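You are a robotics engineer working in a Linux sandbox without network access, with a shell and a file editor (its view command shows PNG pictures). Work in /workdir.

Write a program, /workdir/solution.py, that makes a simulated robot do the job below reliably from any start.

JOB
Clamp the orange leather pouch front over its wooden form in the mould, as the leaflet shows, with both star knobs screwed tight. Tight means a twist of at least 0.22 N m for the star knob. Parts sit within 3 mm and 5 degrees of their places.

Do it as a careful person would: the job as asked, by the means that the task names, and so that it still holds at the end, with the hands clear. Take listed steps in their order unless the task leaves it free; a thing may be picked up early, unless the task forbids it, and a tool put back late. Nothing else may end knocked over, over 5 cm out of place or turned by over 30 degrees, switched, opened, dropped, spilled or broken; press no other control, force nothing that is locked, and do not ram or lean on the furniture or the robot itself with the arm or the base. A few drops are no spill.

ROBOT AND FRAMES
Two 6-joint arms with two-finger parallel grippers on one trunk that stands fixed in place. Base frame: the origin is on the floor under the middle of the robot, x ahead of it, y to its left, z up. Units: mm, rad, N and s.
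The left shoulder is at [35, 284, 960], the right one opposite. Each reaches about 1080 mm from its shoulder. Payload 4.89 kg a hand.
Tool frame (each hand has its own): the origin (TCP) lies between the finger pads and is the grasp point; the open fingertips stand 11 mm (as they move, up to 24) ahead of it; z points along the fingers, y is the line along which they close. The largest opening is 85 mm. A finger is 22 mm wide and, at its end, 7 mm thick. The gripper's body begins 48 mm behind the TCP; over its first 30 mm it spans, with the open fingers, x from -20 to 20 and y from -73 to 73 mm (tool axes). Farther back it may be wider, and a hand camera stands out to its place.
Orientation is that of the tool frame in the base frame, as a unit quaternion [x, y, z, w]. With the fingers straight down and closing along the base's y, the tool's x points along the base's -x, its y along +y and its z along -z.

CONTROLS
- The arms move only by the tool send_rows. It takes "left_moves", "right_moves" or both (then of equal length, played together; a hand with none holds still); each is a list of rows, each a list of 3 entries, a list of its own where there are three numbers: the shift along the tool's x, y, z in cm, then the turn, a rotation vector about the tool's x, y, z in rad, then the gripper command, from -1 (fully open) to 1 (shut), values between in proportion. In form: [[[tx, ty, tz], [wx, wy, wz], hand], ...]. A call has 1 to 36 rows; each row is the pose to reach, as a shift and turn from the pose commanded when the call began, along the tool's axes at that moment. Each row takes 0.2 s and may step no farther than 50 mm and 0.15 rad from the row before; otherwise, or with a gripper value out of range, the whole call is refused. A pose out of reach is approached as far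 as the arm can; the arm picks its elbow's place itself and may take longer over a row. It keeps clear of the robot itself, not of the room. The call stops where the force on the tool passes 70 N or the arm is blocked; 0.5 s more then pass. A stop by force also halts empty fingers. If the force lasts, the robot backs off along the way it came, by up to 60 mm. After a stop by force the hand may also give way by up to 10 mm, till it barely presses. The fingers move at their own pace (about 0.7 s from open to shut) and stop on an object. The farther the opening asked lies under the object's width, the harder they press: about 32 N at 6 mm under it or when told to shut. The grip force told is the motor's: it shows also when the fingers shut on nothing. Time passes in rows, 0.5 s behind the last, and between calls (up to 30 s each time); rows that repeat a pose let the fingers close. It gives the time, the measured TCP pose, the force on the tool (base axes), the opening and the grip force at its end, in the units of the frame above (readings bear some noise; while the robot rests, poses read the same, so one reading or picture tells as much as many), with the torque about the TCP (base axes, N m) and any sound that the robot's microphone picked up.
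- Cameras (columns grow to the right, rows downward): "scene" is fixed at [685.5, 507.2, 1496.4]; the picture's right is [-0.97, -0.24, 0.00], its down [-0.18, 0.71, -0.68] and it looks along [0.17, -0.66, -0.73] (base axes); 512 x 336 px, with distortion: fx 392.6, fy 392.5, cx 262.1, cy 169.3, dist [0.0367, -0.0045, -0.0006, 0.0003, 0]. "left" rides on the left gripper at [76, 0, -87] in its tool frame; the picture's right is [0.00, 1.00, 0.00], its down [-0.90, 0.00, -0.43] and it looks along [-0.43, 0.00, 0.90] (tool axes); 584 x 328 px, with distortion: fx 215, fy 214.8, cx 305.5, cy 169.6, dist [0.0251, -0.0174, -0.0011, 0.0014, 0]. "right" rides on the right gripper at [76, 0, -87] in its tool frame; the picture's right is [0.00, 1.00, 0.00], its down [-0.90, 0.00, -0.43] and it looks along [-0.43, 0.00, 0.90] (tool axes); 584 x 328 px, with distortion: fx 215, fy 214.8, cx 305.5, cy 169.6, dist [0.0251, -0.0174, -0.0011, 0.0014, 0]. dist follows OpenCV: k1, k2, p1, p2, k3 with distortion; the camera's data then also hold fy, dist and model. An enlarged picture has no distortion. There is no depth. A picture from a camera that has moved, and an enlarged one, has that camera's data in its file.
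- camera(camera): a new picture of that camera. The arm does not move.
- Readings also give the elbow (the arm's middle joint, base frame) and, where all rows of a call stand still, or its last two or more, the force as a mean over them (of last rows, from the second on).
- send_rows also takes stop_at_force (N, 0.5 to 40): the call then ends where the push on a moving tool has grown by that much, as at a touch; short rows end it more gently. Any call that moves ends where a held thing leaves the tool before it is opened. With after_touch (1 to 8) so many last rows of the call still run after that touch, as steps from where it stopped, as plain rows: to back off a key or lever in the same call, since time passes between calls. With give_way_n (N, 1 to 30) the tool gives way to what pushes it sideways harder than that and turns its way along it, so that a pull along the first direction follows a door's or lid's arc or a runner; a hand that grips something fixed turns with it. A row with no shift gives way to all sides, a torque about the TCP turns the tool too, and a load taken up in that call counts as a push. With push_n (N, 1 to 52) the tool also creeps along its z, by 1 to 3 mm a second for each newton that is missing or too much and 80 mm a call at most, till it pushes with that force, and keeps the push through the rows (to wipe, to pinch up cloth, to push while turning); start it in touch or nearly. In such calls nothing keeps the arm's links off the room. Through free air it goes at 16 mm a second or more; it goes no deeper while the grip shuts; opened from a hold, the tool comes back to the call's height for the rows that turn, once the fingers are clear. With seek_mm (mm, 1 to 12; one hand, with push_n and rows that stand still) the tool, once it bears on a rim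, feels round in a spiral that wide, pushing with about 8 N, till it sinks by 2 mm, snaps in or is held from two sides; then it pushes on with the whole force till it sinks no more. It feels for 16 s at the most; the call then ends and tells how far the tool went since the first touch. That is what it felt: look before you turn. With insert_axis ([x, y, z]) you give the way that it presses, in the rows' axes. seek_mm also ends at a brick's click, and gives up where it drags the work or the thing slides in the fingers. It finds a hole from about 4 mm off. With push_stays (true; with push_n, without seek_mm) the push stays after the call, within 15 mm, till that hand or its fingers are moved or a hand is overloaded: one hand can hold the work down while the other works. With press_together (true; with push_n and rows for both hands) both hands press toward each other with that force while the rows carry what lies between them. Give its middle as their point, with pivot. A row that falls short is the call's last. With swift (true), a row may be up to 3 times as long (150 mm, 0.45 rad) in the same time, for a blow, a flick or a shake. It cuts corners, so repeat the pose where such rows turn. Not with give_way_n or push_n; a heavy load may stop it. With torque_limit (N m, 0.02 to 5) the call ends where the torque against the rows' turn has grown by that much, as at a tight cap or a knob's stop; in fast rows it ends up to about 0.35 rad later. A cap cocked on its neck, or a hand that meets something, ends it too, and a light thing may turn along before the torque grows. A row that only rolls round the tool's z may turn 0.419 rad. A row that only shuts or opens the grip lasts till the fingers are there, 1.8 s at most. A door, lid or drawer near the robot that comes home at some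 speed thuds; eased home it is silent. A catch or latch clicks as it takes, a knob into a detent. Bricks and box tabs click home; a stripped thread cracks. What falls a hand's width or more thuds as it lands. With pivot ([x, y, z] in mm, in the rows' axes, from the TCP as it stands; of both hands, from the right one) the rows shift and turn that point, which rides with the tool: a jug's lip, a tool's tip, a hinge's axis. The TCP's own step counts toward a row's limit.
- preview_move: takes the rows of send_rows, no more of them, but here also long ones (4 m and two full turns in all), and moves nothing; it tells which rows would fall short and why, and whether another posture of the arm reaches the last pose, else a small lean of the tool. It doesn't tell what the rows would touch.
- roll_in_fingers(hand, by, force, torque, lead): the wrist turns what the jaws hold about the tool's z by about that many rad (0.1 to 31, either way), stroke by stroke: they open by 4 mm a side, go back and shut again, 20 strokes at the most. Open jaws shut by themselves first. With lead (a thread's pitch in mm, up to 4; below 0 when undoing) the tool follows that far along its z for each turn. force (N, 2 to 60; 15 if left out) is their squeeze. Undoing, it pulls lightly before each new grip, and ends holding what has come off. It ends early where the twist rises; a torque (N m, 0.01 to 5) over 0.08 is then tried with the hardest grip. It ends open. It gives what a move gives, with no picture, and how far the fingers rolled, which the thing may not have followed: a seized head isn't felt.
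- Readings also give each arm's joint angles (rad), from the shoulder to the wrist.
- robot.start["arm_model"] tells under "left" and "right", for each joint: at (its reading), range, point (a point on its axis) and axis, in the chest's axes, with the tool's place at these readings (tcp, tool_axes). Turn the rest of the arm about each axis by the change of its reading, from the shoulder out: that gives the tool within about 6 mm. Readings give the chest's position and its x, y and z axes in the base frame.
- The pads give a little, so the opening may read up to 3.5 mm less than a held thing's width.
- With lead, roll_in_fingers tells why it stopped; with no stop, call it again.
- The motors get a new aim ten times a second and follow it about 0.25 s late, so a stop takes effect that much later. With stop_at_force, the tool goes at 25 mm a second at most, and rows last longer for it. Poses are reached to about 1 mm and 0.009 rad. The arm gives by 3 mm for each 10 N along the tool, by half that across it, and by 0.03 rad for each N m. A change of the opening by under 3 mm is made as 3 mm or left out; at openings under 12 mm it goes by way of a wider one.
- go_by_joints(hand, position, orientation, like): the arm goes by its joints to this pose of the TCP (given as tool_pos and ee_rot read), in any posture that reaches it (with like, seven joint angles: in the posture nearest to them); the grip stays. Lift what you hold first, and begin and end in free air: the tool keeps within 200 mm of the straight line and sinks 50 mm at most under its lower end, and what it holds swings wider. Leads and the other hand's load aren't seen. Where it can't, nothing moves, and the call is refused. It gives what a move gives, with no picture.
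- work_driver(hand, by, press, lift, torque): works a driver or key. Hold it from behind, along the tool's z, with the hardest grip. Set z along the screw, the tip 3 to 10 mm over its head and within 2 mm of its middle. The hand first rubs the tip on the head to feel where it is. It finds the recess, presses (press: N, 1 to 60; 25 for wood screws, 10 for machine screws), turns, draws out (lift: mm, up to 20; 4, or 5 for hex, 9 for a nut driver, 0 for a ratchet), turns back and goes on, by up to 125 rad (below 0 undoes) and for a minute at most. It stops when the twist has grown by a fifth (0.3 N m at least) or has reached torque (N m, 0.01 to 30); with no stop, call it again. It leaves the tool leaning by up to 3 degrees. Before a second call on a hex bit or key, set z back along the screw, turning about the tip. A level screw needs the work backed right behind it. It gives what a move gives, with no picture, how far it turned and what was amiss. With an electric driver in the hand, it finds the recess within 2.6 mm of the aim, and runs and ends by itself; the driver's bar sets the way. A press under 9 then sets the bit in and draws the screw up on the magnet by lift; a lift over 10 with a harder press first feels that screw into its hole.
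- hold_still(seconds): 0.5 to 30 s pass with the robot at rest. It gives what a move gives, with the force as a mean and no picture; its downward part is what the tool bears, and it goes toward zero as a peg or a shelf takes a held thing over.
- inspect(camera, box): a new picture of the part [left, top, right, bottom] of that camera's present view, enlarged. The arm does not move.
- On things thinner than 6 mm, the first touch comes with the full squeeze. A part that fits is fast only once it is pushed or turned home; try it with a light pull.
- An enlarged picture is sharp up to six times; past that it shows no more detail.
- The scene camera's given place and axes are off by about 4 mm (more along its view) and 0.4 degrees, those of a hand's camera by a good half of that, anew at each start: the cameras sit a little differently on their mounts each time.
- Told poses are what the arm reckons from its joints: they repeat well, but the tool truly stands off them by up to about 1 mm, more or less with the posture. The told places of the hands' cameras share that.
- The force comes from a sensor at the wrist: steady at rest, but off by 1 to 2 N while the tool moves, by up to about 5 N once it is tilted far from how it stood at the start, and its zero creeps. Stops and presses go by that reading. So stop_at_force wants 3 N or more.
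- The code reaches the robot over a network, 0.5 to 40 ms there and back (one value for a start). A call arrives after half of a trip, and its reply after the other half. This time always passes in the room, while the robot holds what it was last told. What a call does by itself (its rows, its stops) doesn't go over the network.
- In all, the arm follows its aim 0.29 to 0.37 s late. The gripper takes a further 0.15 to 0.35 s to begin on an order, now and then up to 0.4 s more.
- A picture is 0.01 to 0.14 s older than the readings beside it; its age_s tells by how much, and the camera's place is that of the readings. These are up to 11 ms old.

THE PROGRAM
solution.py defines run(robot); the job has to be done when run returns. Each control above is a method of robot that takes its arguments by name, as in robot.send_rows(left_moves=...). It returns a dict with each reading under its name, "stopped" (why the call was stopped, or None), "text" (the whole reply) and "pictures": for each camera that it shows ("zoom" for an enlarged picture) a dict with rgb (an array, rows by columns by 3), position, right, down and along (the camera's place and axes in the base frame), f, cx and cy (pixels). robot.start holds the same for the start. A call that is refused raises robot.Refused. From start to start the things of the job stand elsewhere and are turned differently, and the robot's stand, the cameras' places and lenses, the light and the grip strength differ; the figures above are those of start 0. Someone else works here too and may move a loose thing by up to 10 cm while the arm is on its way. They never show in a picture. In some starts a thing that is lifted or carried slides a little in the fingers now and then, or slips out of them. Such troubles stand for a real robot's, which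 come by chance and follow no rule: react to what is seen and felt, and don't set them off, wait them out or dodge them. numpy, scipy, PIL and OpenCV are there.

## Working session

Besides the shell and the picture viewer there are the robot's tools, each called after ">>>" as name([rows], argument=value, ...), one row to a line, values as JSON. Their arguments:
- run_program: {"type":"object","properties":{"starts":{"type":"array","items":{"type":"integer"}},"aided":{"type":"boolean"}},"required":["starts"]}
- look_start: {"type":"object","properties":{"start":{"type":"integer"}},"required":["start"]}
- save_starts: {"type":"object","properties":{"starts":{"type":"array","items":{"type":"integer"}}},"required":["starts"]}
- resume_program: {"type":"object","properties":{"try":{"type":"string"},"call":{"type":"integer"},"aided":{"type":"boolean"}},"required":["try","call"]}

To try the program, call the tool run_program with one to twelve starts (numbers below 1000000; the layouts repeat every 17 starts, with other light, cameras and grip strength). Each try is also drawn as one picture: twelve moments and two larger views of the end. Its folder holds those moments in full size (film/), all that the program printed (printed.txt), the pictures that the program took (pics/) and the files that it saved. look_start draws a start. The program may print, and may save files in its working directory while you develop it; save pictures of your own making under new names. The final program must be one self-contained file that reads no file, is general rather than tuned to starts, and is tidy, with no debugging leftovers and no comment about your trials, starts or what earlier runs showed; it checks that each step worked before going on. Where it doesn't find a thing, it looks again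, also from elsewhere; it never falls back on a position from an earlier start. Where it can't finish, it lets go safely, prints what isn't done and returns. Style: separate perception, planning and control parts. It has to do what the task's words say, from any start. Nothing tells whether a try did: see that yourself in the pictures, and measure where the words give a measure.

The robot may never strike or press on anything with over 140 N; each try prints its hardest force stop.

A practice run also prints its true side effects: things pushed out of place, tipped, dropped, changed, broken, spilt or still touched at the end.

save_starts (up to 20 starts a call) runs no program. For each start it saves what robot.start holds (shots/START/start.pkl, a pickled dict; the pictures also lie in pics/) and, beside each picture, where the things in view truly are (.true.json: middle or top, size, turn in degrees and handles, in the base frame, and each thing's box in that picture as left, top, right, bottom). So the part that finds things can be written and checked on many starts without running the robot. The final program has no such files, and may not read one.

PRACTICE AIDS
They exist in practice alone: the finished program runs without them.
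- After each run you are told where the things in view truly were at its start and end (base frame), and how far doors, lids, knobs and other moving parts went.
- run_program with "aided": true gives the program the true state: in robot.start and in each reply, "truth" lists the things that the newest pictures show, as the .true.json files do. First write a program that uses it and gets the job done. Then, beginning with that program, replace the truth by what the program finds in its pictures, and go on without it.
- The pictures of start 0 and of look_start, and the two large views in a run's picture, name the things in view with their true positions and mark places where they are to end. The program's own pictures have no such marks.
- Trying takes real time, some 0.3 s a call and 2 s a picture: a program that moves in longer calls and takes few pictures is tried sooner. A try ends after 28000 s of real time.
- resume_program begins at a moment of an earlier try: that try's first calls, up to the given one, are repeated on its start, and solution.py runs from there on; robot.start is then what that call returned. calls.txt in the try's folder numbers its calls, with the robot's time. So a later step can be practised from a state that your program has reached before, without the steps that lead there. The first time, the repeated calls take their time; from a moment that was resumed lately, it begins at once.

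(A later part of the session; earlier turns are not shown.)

>>> run_program(starts=[127,128,129,130,131,132,133,134,135,136,137,138])

```text
start 127: the program ran to its end; ended at 720 s after 211 calls; force stops 0; side effects: none; picture: runs/037_start127/film.png
truly, at the start (base frame, mm): mould base middle [744.0, -57.0, 775.0], turned 87.0 degrees; pouch form middle [769.0, 176.0, 764.0], turned 76.0 degrees; moulded pouch front middle [854.0, 168.0, 766.0], turned -91.0 degrees; clamp frame middle [746.0, -301.0, 768.0], turned -91.0 degrees; star knob middle [866.0, -273.0, 764.0], turned -101.0 degrees; star knob middle [850.0, -342.0, 764.0], turned -91.0 degrees; pouch mould board middle [785.0, -51.0, 751.0], turned -91.0 degrees
truly, at the end (base frame, mm): mould base middle [743.0, -57.0, 775.0], turned 87.0 degrees; pouch form middle [743.0, -58.0, 782.0], turned 87.0 degrees; moulded pouch front middle [743.0, -58.0, 784.0], turned 87.0 degrees; clamp frame middle [742.0, -57.0, 779.0], turned 87.0 degrees; star knob middle [739.0, -145.0, 797.0], turned -148.0 degrees; star knob middle [748.0, 30.0, 797.0], turned -176.0 degrees
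Setback: the pouch front is not to be seen in the fingers.
Setback: the pouch front is no longer where it was.
Done: the pouch front is clamped over its form and both star knobs are tight.

start 128: the program ran to its end; ended at 722 s after 248 calls; force stops 0; side effects: none; picture: runs/037_start128/film.png
truly, at the start (base frame, mm): mould base middle [744.0, -130.0, 775.0], turned -109.0 degrees; pouch form middle [641.0, 92.0, 764.0], turned -90.0 degrees; moulded pouch front middle [746.0, 92.0, 766.0], turned -90.0 degrees; clamp frame middle [646.0, -378.0, 768.0], turned -90.0 degrees; star knob middle [751.0, -338.0, 764.0], turned -90.0 degrees; star knob middle [745.0, -411.0, 764.0], turned -166.0 degrees; pouch mould board middle [681.0, -128.0, 751.0], turned -90.0 degrees
truly, at the end (base frame, mm): mould base middle [743.0, -130.0, 775.0], turned -110.0 degrees; pouch form middle [744.0, -130.0, 782.0], turned -110.0 degrees; moulded pouch front middle [744.0, -131.0, 784.0], turned -110.0 degrees; clamp frame middle [744.0, -129.0, 779.0], turned -110.0 degrees; star knob middle [714.0, -213.0, 797.0], turned -78.0 degrees; star knob middle [773.0, -47.0, 797.0], turned -165.0 degrees
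Setback: the fingers met something on the way down to the pouch front.
Setback: the pouch front is no longer where it was.
Setback: the part slipped out of the fingers.
Setback: the part slipped out of the fingers.
Done: the pouch front is clamped over its form and both star knobs are tight.

start 129: the program ran to its end; ended at 594 s after 170 calls; force stops 0; side effects: none; picture: runs/037_start129/film.png
truly, at the start (base frame, mm): mould base middle [641.0, -74.0, 775.0], turned -63.0 degrees; pouch form middle [647.0, 134.0, 764.0], turned -89.0 degrees; moulded pouch front middle [752.0, 135.0, 766.0], turned -89.0 degrees; clamp frame middle [657.0, -336.0, 768.0], turned -89.0 degrees; star knob middle [761.0, -295.0, 764.0], turned -89.0 degrees; star knob middle [772.0, -352.0, 764.0], turned -13.0 degrees; pouch mould board middle [689.0, -85.0, 751.0], turned -89.0 degrees; pouch mould leaflet middle [977.0, -138.0, 873.0], turned -92.0 degrees
truly, at the end (base frame, mm): mould base middle [641.0, -74.0, 775.0], turned -63.0 degrees; pouch form middle [641.0, -74.0, 782.0], turned -64.0 degrees; moulded pouch front middle [642.0, -74.0, 784.0], turned -63.0 degrees; clamp frame middle [641.0, -74.0, 779.0], turned -63.0 degrees; star knob middle [601.0, 5.0, 797.0], turned -91.0 degrees; star knob middle [680.0, -153.0, 797.0], turned -3.0 degrees
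Done: the pouch front is clamped over its form and both star knobs are tight.

start 130: the program ran to its end; ended at 661 s after 221 calls; force stops 0; side effects: none; picture: runs/037_start130/film.png
truly, at the start (base frame, mm): mould base middle [782.0, -73.0, 775.0], turned -24.0 degrees; pouch form middle [749.0, 135.0, 764.0], turned -90.0 degrees; moulded pouch front middle [854.0, 135.0, 766.0], turned -90.0 degrees; clamp frame middle [755.0, -335.0, 768.0], turned -90.0 degrees; star knob middle [860.0, -295.0, 764.0], turned -90.0 degrees; star knob middle [860.0, -375.0, 764.0], turned -90.0 degrees
truly, at the end (base frame, mm): mould base middle [782.0, -73.0, 775.0], turned -24.0 degrees; pouch form middle [782.0, -73.0, 782.0], turned -24.0 degrees; moulded pouch front middle [782.0, -73.0, 784.0], turned -24.0 degrees; clamp frame middle [783.0, -72.0, 779.0], turned -24.0 degrees; star knob middle [862.0, -109.0, 797.0], turned 164.0 degrees; star knob middle [702.0, -37.0, 797.0], turned -96.0 degrees
Setback: the part slipped out of the fingers.
Setback: the star knob is not to be seen in the fingers.
Setback: the star knob is no longer where it was.
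Done: the pouch front is clamped over its form and both star knobs are tight.

start 131: the program ran to its end; ended at 682 s after 199 calls; force stops 0; side effects: none; picture: runs/037_start131/film.png
truly, at the start (base frame, mm): mould base middle [839.0, 54.0, 775.0], turned 93.0 degrees; pouch form middle [691.0, 292.0, 764.0], turned -90.0 degrees; moulded pouch front middle [807.0, 285.0, 766.0], turned -77.0 degrees; clamp frame middle [696.0, -178.0, 768.0], turned -90.0 degrees; star knob middle [801.0, -138.0, 764.0], turned -90.0 degrees; star knob middle [816.0, -235.0, 764.0], turned 155.0 degrees
truly, at the end (base frame, mm): mould base middle [839.0, 54.0, 775.0], turned 93.0 degrees; pouch form middle [839.0, 55.0, 782.0], turned 93.0 degrees; moulded pouch front middle [838.0, 55.0, 784.0], turned 93.0 degrees; clamp frame middle [839.0, 55.0, 779.0], turned 93.0 degrees; star knob middle [834.0, 142.0, 797.0], turned -57.0 degrees; star knob middle [843.0, -34.0, 797.0], turned 155.0 degrees
Done: the pouch front is clamped over its form and both star knobs are tight.

start 132: the program ran to its end; ended at 750 s after 222 calls; force stops 0; side effects: none; picture: runs/037_start132/film.png
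truly, at the start (base frame, mm): mould base middle [767.0, -47.0, 775.0], turned 89.0 degrees; pouch form middle [791.0, 142.0, 764.0], turned -90.0 degrees; moulded pouch front middle [896.0, 142.0, 766.0], turned -90.0 degrees; clamp frame middle [796.0, -328.0, 768.0], turned -90.0 degrees; star knob middle [901.0, -288.0, 764.0], turned -90.0 degrees; star knob middle [901.0, -368.0, 764.0], turned -90.0 degrees
truly, at the end (base frame, mm): mould base middle [766.0, -47.0, 775.0], turned 89.0 degrees; pouch form middle [767.0, -48.0, 782.0], turned 89.0 degrees; moulded pouch front middle [767.0, -48.0, 784.0], turned 89.0 degrees; clamp frame middle [766.0, -47.0, 779.0], turned 89.0 degrees; star knob middle [764.0, -135.0, 797.0], turned -150.0 degrees; star knob middle [768.0, 41.0, 797.0], turned -176.0 degrees
Setback: the part slipped out of the fingers.
Done: the pouch front is clamped over its form and both star knobs are tight.

start 133: the program ran to its end; ended at 592 s after 169 calls; force stops 0; side effects: none; picture: runs/037_start133/film.png
truly, at the start (base frame, mm): mould base middle [777.0, -117.0, 775.0], turned -128.0 degrees; pouch form middle [674.0, 80.0, 764.0], turned -88.0 degrees; moulded pouch front middle [802.0, 88.0, 766.0], turned 85.0 degrees; clamp frame middle [694.0, -389.0, 768.0], turned -88.0 degrees; star knob middle [798.0, -346.0, 764.0], turned -88.0 degrees; star knob middle [800.0, -426.0, 764.0], turned -88.0 degrees; pouch mould board middle [721.0, -138.0, 751.0], turned -88.0 degrees
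truly, at the end (base frame, mm): mould base middle [777.0, -117.0, 775.0], turned -128.0 degrees; pouch form middle [776.0, -117.0, 782.0], turned -128.0 degrees; moulded pouch front middle [776.0, -117.0, 784.0], turned -128.0 degrees; clamp frame middle [776.0, -118.0, 779.0], turned -128.0 degrees; star knob middle [831.0, -48.0, 797.0], turned -100.0 degrees; star knob middle [723.0, -187.0, 797.0], turned -67.0 degrees
Done: the pouch front is clamped over its form and both star knobs are tight.

start 134: the program ran to its end; ended at 717 s after 224 calls; force stops 0; side effects: none; picture: runs/037_start134/film.png
truly, at the start (base frame, mm): mould base middle [720.0, -57.0, 775.0], turned 24.0 degrees; pouch form middle [693.0, 177.0, 764.0], turned -91.0 degrees; moulded pouch front middle [826.0, 165.0, 766.0], turned -118.0 degrees; clamp frame middle [690.0, -293.0, 768.0], turned -91.0 degrees; star knob middle [796.0, -254.0, 764.0], turned -91.0 degrees; star knob middle [811.0, -336.0, 764.0], turned 21.0 degrees; pouch mould board middle [730.0, -43.0, 751.0], turned -91.0 degrees
truly, at the end (base frame, mm): mould base middle [720.0, -57.0, 775.0], turned 24.0 degrees; pouch form middle [720.0, -58.0, 782.0], turned 24.0 degrees; moulded pouch front middle [720.0, -58.0, 784.0], turned 23.0 degrees; clamp frame middle [720.0, -56.0, 779.0], turned 24.0 degrees; star knob middle [800.0, -22.0, 797.0], turned -179.0 degrees; star knob middle [639.0, -93.0, 797.0], turned 1.0 degrees
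Setback: the pouch front is not to be seen in the fingers.
Setback: the pouch front is no longer where it was.
Setback: the part slipped out of the fingers.
Done: the pouch front is clamped over its form and both star knobs are tight.

start 135: the program ran to its end; ended at 718 s after 237 calls; force stops 0; side effects: none; picture: runs/037_start135/film.png
truly, at the start (base frame, mm): mould base middle [721.0, -174.0, 775.0], turned 2.0 degrees; pouch form middle [733.0, 111.0, 764.0], turned -173.0 degrees; moulded pouch front middle [846.0, 92.0, 766.0], turned -90.0 degrees; clamp frame middle [746.0, -378.0, 768.0], turned -90.0 degrees; star knob middle [851.0, -338.0, 764.0], turned -90.0 degrees; star knob middle [851.0, -418.0, 764.0], turned -90.0 degrees; pouch mould board middle [781.0, -128.0, 751.0], turned -90.0 degrees
truly, at the end (base frame, mm): mould base middle [717.0, -172.0, 775.0], turned 3.0 degrees; pouch form middle [717.0, -172.0, 782.0], turned 3.0 degrees; moulded pouch front middle [716.0, -172.0, 784.0], turned 2.0 degrees; clamp frame middle [717.0, -172.0, 779.0], turned 2.0 degrees; star knob middle [805.0, -168.0, 797.0], turned -88.0 degrees; star knob middle [630.0, -176.0, 797.0], turned -113.0 degrees
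Setback: the part slipped out of the fingers.
Setback: the star knob is not to be seen in the fingers.
Setback: the star knob is no longer where it was.
Done: the pouch front is clamped over its form and both star knobs are tight.

start 136: the program ran to its end; ended at 670 s after 200 calls; force stops 0; side effects: none; picture: runs/037_start136/film.png
truly, at the start (base frame, mm): mould base middle [838.0, -60.0, 775.0], turned -38.0 degrees; pouch form middle [796.0, 145.0, 764.0], turned -90.0 degrees; moulded pouch front middle [901.0, 146.0, 766.0], turned -90.0 degrees; clamp frame middle [803.0, -325.0, 768.0], turned -90.0 degrees; star knob middle [908.0, -284.0, 764.0], turned -90.0 degrees; star knob middle [928.0, -373.0, 764.0], turned -151.0 degrees
truly, at the end (base frame, mm): mould base middle [838.0, -60.0, 775.0], turned -38.0 degrees; pouch form middle [837.0, -60.0, 782.0], turned -38.0 degrees; moulded pouch front middle [837.0, -60.0, 784.0], turned -38.0 degrees; clamp frame middle [838.0, -59.0, 779.0], turned -38.0 degrees; star knob middle [768.0, -6.0, 797.0], turned -119.0 degrees; star knob middle [907.0, -114.0, 797.0], turned 114.0 degrees
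Setback: the pouch front is not to be seen in the fingers.
Setback: the pouch front is no longer where it was.
Done: the pouch front is clamped over its form and both star knobs are tight.

start 137: the program ran to its end; ended at 638 s after 186 calls; force stops 0; side effects: none; picture: runs/037_start137/film.png
truly, at the start (base frame, mm): mould base middle [828.0, -192.0, 775.0], turned -96.0 degrees; pouch form middle [691.0, 92.0, 764.0], turned -90.0 degrees; moulded pouch front middle [796.0, 92.0, 766.0], turned -90.0 degrees; clamp frame middle [696.0, -378.0, 768.0], turned -90.0 degrees; star knob middle [801.0, -338.0, 764.0], turned -90.0 degrees; star knob middle [805.0, -403.0, 764.0], turned -122.0 degrees; pouch mould board middle [731.0, -128.0, 751.0], turned -90.0 degrees
truly, at the end (base frame, mm): mould base middle [827.0, -192.0, 775.0], turned -97.0 degrees; pouch form middle [827.0, -192.0, 782.0], turned -96.0 degrees; moulded pouch front middle [827.0, -192.0, 784.0], turned -96.0 degrees; clamp frame middle [827.0, -192.0, 779.0], turned -96.0 degrees; star knob middle [817.0, -279.0, 797.0], turned -96.0 degrees; star knob middle [837.0, -105.0, 797.0], turned -123.0 degrees
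Setback: the star knob is not to be seen in the fingers.
Setback: the star knob is no longer where it was.
Done: the pouch front is clamped over its form and both star knobs are tight.

start 138: the program ran to its end; ended at 648 s after 203 calls; force stops 0; side effects: none; picture: runs/037_start138/film.png
truly, at the start (base frame, mm): mould base middle [766.0, -134.0, 775.0], turned -104.0 degrees; pouch form middle [791.0, 92.0, 764.0], turned -90.0 degrees; moulded pouch front middle [896.0, 92.0, 766.0], turned -90.0 degrees; clamp frame middle [796.0, -378.0, 768.0], turned -90.0 degrees; star knob middle [901.0, -338.0, 764.0], turned -90.0 degrees; star knob middle [901.0, -418.0, 764.0], turned -90.0 degrees; pouch mould board middle [831.0, -128.0, 751.0], turned -90.0 degrees
truly, at the end (base frame, mm): mould base middle [765.0, -134.0, 775.0], turned -104.0 degrees; pouch form middle [765.0, -135.0, 782.0], turned -104.0 degrees; moulded pouch front middle [766.0, -135.0, 784.0], turned -104.0 degrees; clamp frame middle [765.0, -134.0, 779.0], turned -104.0 degrees; star knob middle [786.0, -49.0, 797.0], turned -98.0 degrees; star knob middle [744.0, -220.0, 797.0], turned -73.0 degrees
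Setback: the fingers met something on the way down to the pouch front.
Setback: the pouch front is no longer where it was.
Done: the pouch front is clamped over its form and both star knobs are tight.
```

```bash
cd /workdir && cmp solution.py keep/solution_037.py && echo same_as_tested && ls runs | tail -13 && ls runs/037_start135 runs/037_start135/film && cat runs/037_start135/printed.txt && grep -n -i "slip\|left the tool\|thud\|crack" runs/037_*/calls.txt | cut -c1-220 | head -30
```

```text
same_as_tested
036_start80
037_start127
037_start128
037_start129
037_start130
037_start131
037_start132
037_start133
037_start134
037_start135
037_start136
037_start137
037_start138
runs/037_start135:
calls.txt
film
film.png
pics
printed.txt
solution.py

runs/037_start135/film:
00_0s.png
01_26s.png
02_47s.png
03_73s.png
04_94s.png
05_135s.png
06_163s.png
07_206s.png
08_245s.png
09_399s.png
10_592s.png
11_718s.png
Setback: the part slipped out of the fingers.
Setback: the star knob is not to be seen in the fingers.
Setback: the star knob is no longer where it was.
Done: the pouch front is clamped over its form and both star knobs are tight.
```

View /workdir/runs/037_start135/film.png

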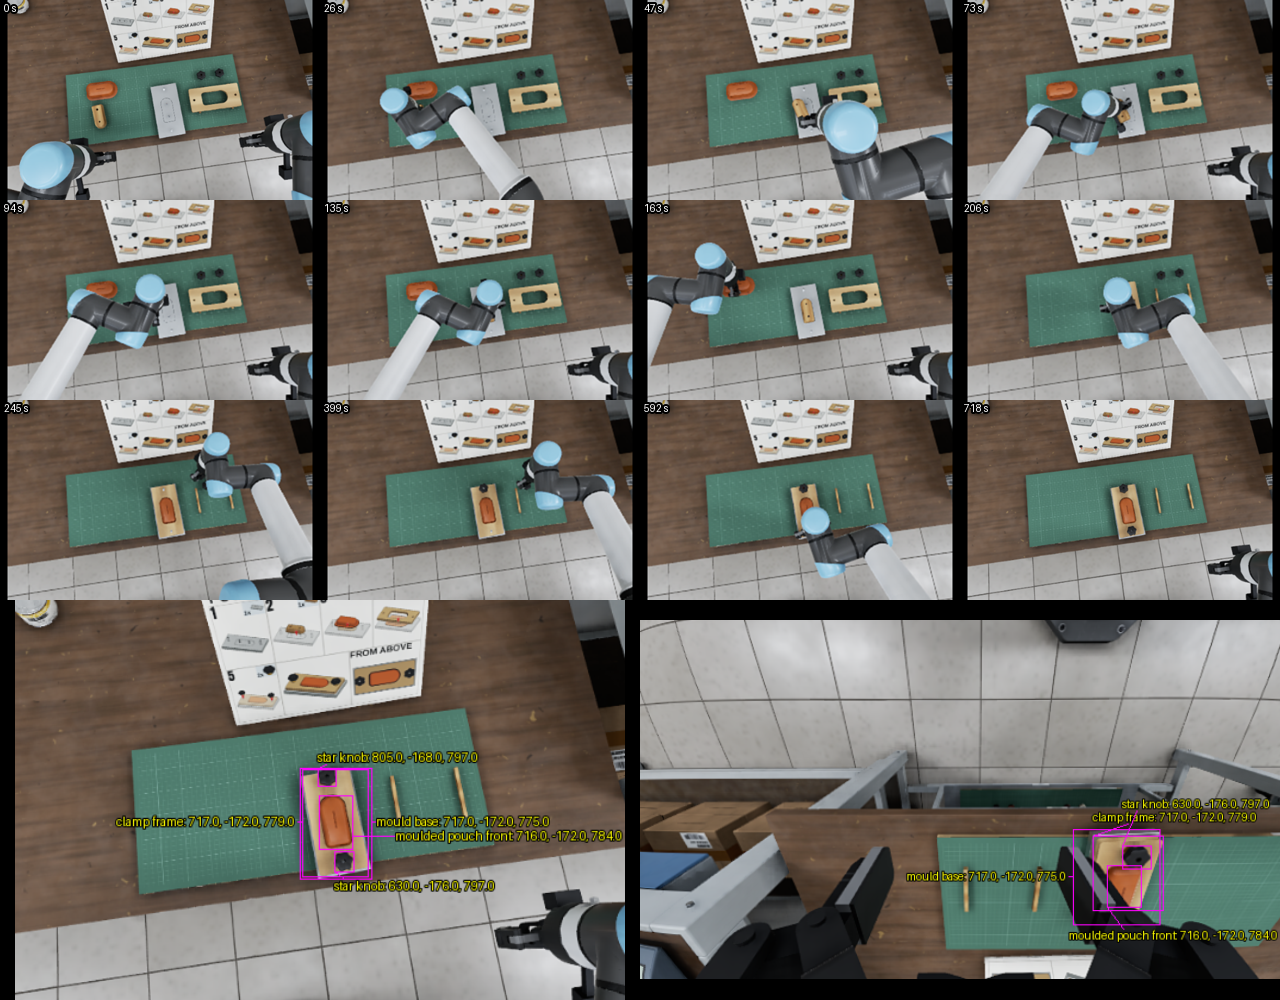

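```bash
cd /workdir && head -5 runs/037_start138/calls.txt | cut -c1-250; echo; sed -n 28,62p runs/037_start138/calls.txt | cut -c1-200; ls runs/037_start138/pics | head -60; echo; tail -32 runs/037_start138/calls.txt | cut -c1-200
```

```text
1 2.2 s send_rows
2 2.3 s inspect
3 4.8 s send_rows
4 4.8 s inspect
5 4.9 s inspect

28 33.5 s inspect
29 35.0 s send_rows
30 38.4 s send_rows
31 39.8 s send_rows
32 41.7 s send_rows
33 43.3 s send_rows
34 44.7 s send_rows
35 44.8 s inspect
36 48.3 s send_rows
37 52.6 s send_rows
38 52.6 s inspect
39 55.1 s send_rows
40 55.1 s inspect
41 56.6 s send_rows
42 58.6 s send_rows
43 61.2 s send_rows
44 63.2 s send_rows
45 64.6 s send_rows
46 70.5 s send_rows
47 70.5 s inspect
48 73.0 s send_rows
49 73.0 s inspect
50 74.0 s inspect
51 74.3 s inspect
52 78.5 s send_rows
53 82.5 s send_rows
54 82.5 s inspect
55 85.2 s send_rows
56 85.2 s inspect
57 86.7 s send_rows
58 88.7 s send_rows
59 91.6 s send_rows
60 91.6 s inspect
61 93.9 s send_rows
62 95.8 s send_rows
000_left.json
000_left.png
000_right.json
000_right.png
000_scene.json
000_scene.png
002_zoom.json
002_zoom.png
004_zoom.json
004_zoom.png
005_zoom.json
005_zoom.png
006_zoom.json
006_zoom.png
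007_zoom.json
007_zoom.png
009_zoom.json
009_zoom.png
010_zoom.json
010_zoom.png
011_zoom.json
011_zoom.png
012_zoom.json
012_zoom.png
013_zoom.json
013_zoom.png
014_zoom.json
014_zoom.png
018_zoom.json
018_zoom.png
021_zoom.json
021_zoom.png
026_zoom.json
026_zoom.png
029_zoom.json
029_zoom.png
033_zoom.json
033_zoom.png
042_zoom.json
042_zoom.png
046_zoom.json
046_zoom.png
048_zoom.json
048_zoom.png
058_zoom.json
058_zoom.png
060_zoom.json
060_zoom.png
061_zoom.json
061_zoom.png
062_zoom.json
062_zoom.png
066_zoom.json
066_zoom.png
069_zoom.json
069_zoom.png
074_zoom.json
074_zoom.png
077_zoom.json
077_zoom.png

172 583.0 s inspect
173 585.2 s send_rows
174 586.4 s send_rows
175 587.9 s send_rows
176 587.9 s inspect
177 589.5 s send_rows
178 591.0 s send_rows
179 593.2 s send_rows
180 593.2 s inspect
181 593.3 s inspect
182 595.0 s send_rows
183 596.8 s send_rows
184 599.6 s send_rows
185 599.7 s inspect
186 601.1 s send_rows
187 627.8 s roll_in_fingers
188 627.9 s inspect
189 629.5 s send_rows
190 630.7 s send_rows
191 632.2 s send_rows
192 632.2 s inspect
193 634.3 s send_rows
194 635.6 s send_rows
195 637.2 s send_rows
196 637.2 s inspect
197 638.7 s send_rows
198 639.8 s send_rows
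199 641.2 s send_rows
200 641.3 s inspect
201 642.9 s send_rows
202 644.6 s send_rows
203 648.2 s send_rows
```

View /workdir/runs/037_start128/film.png

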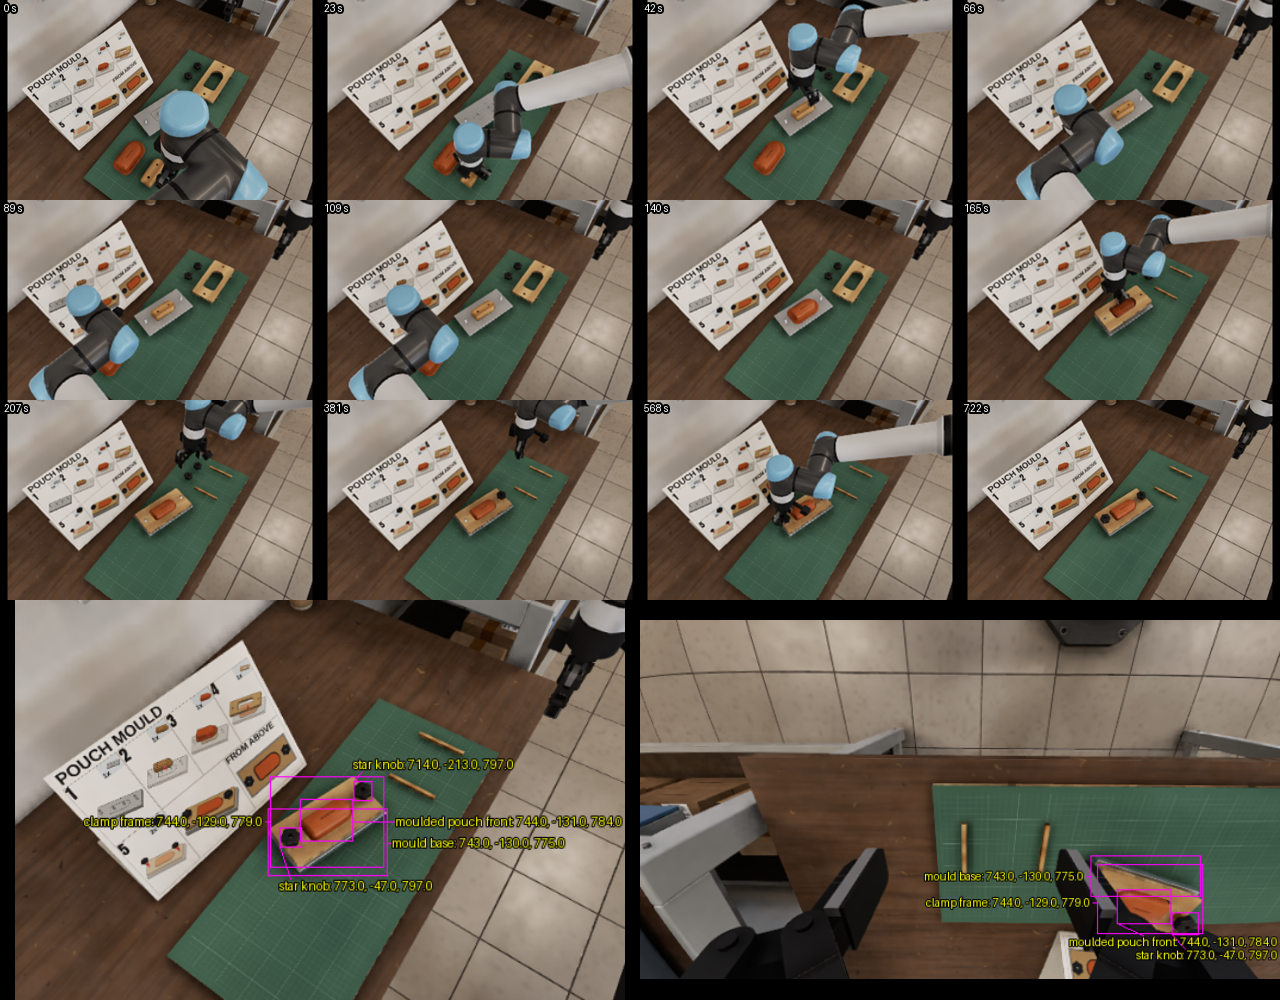

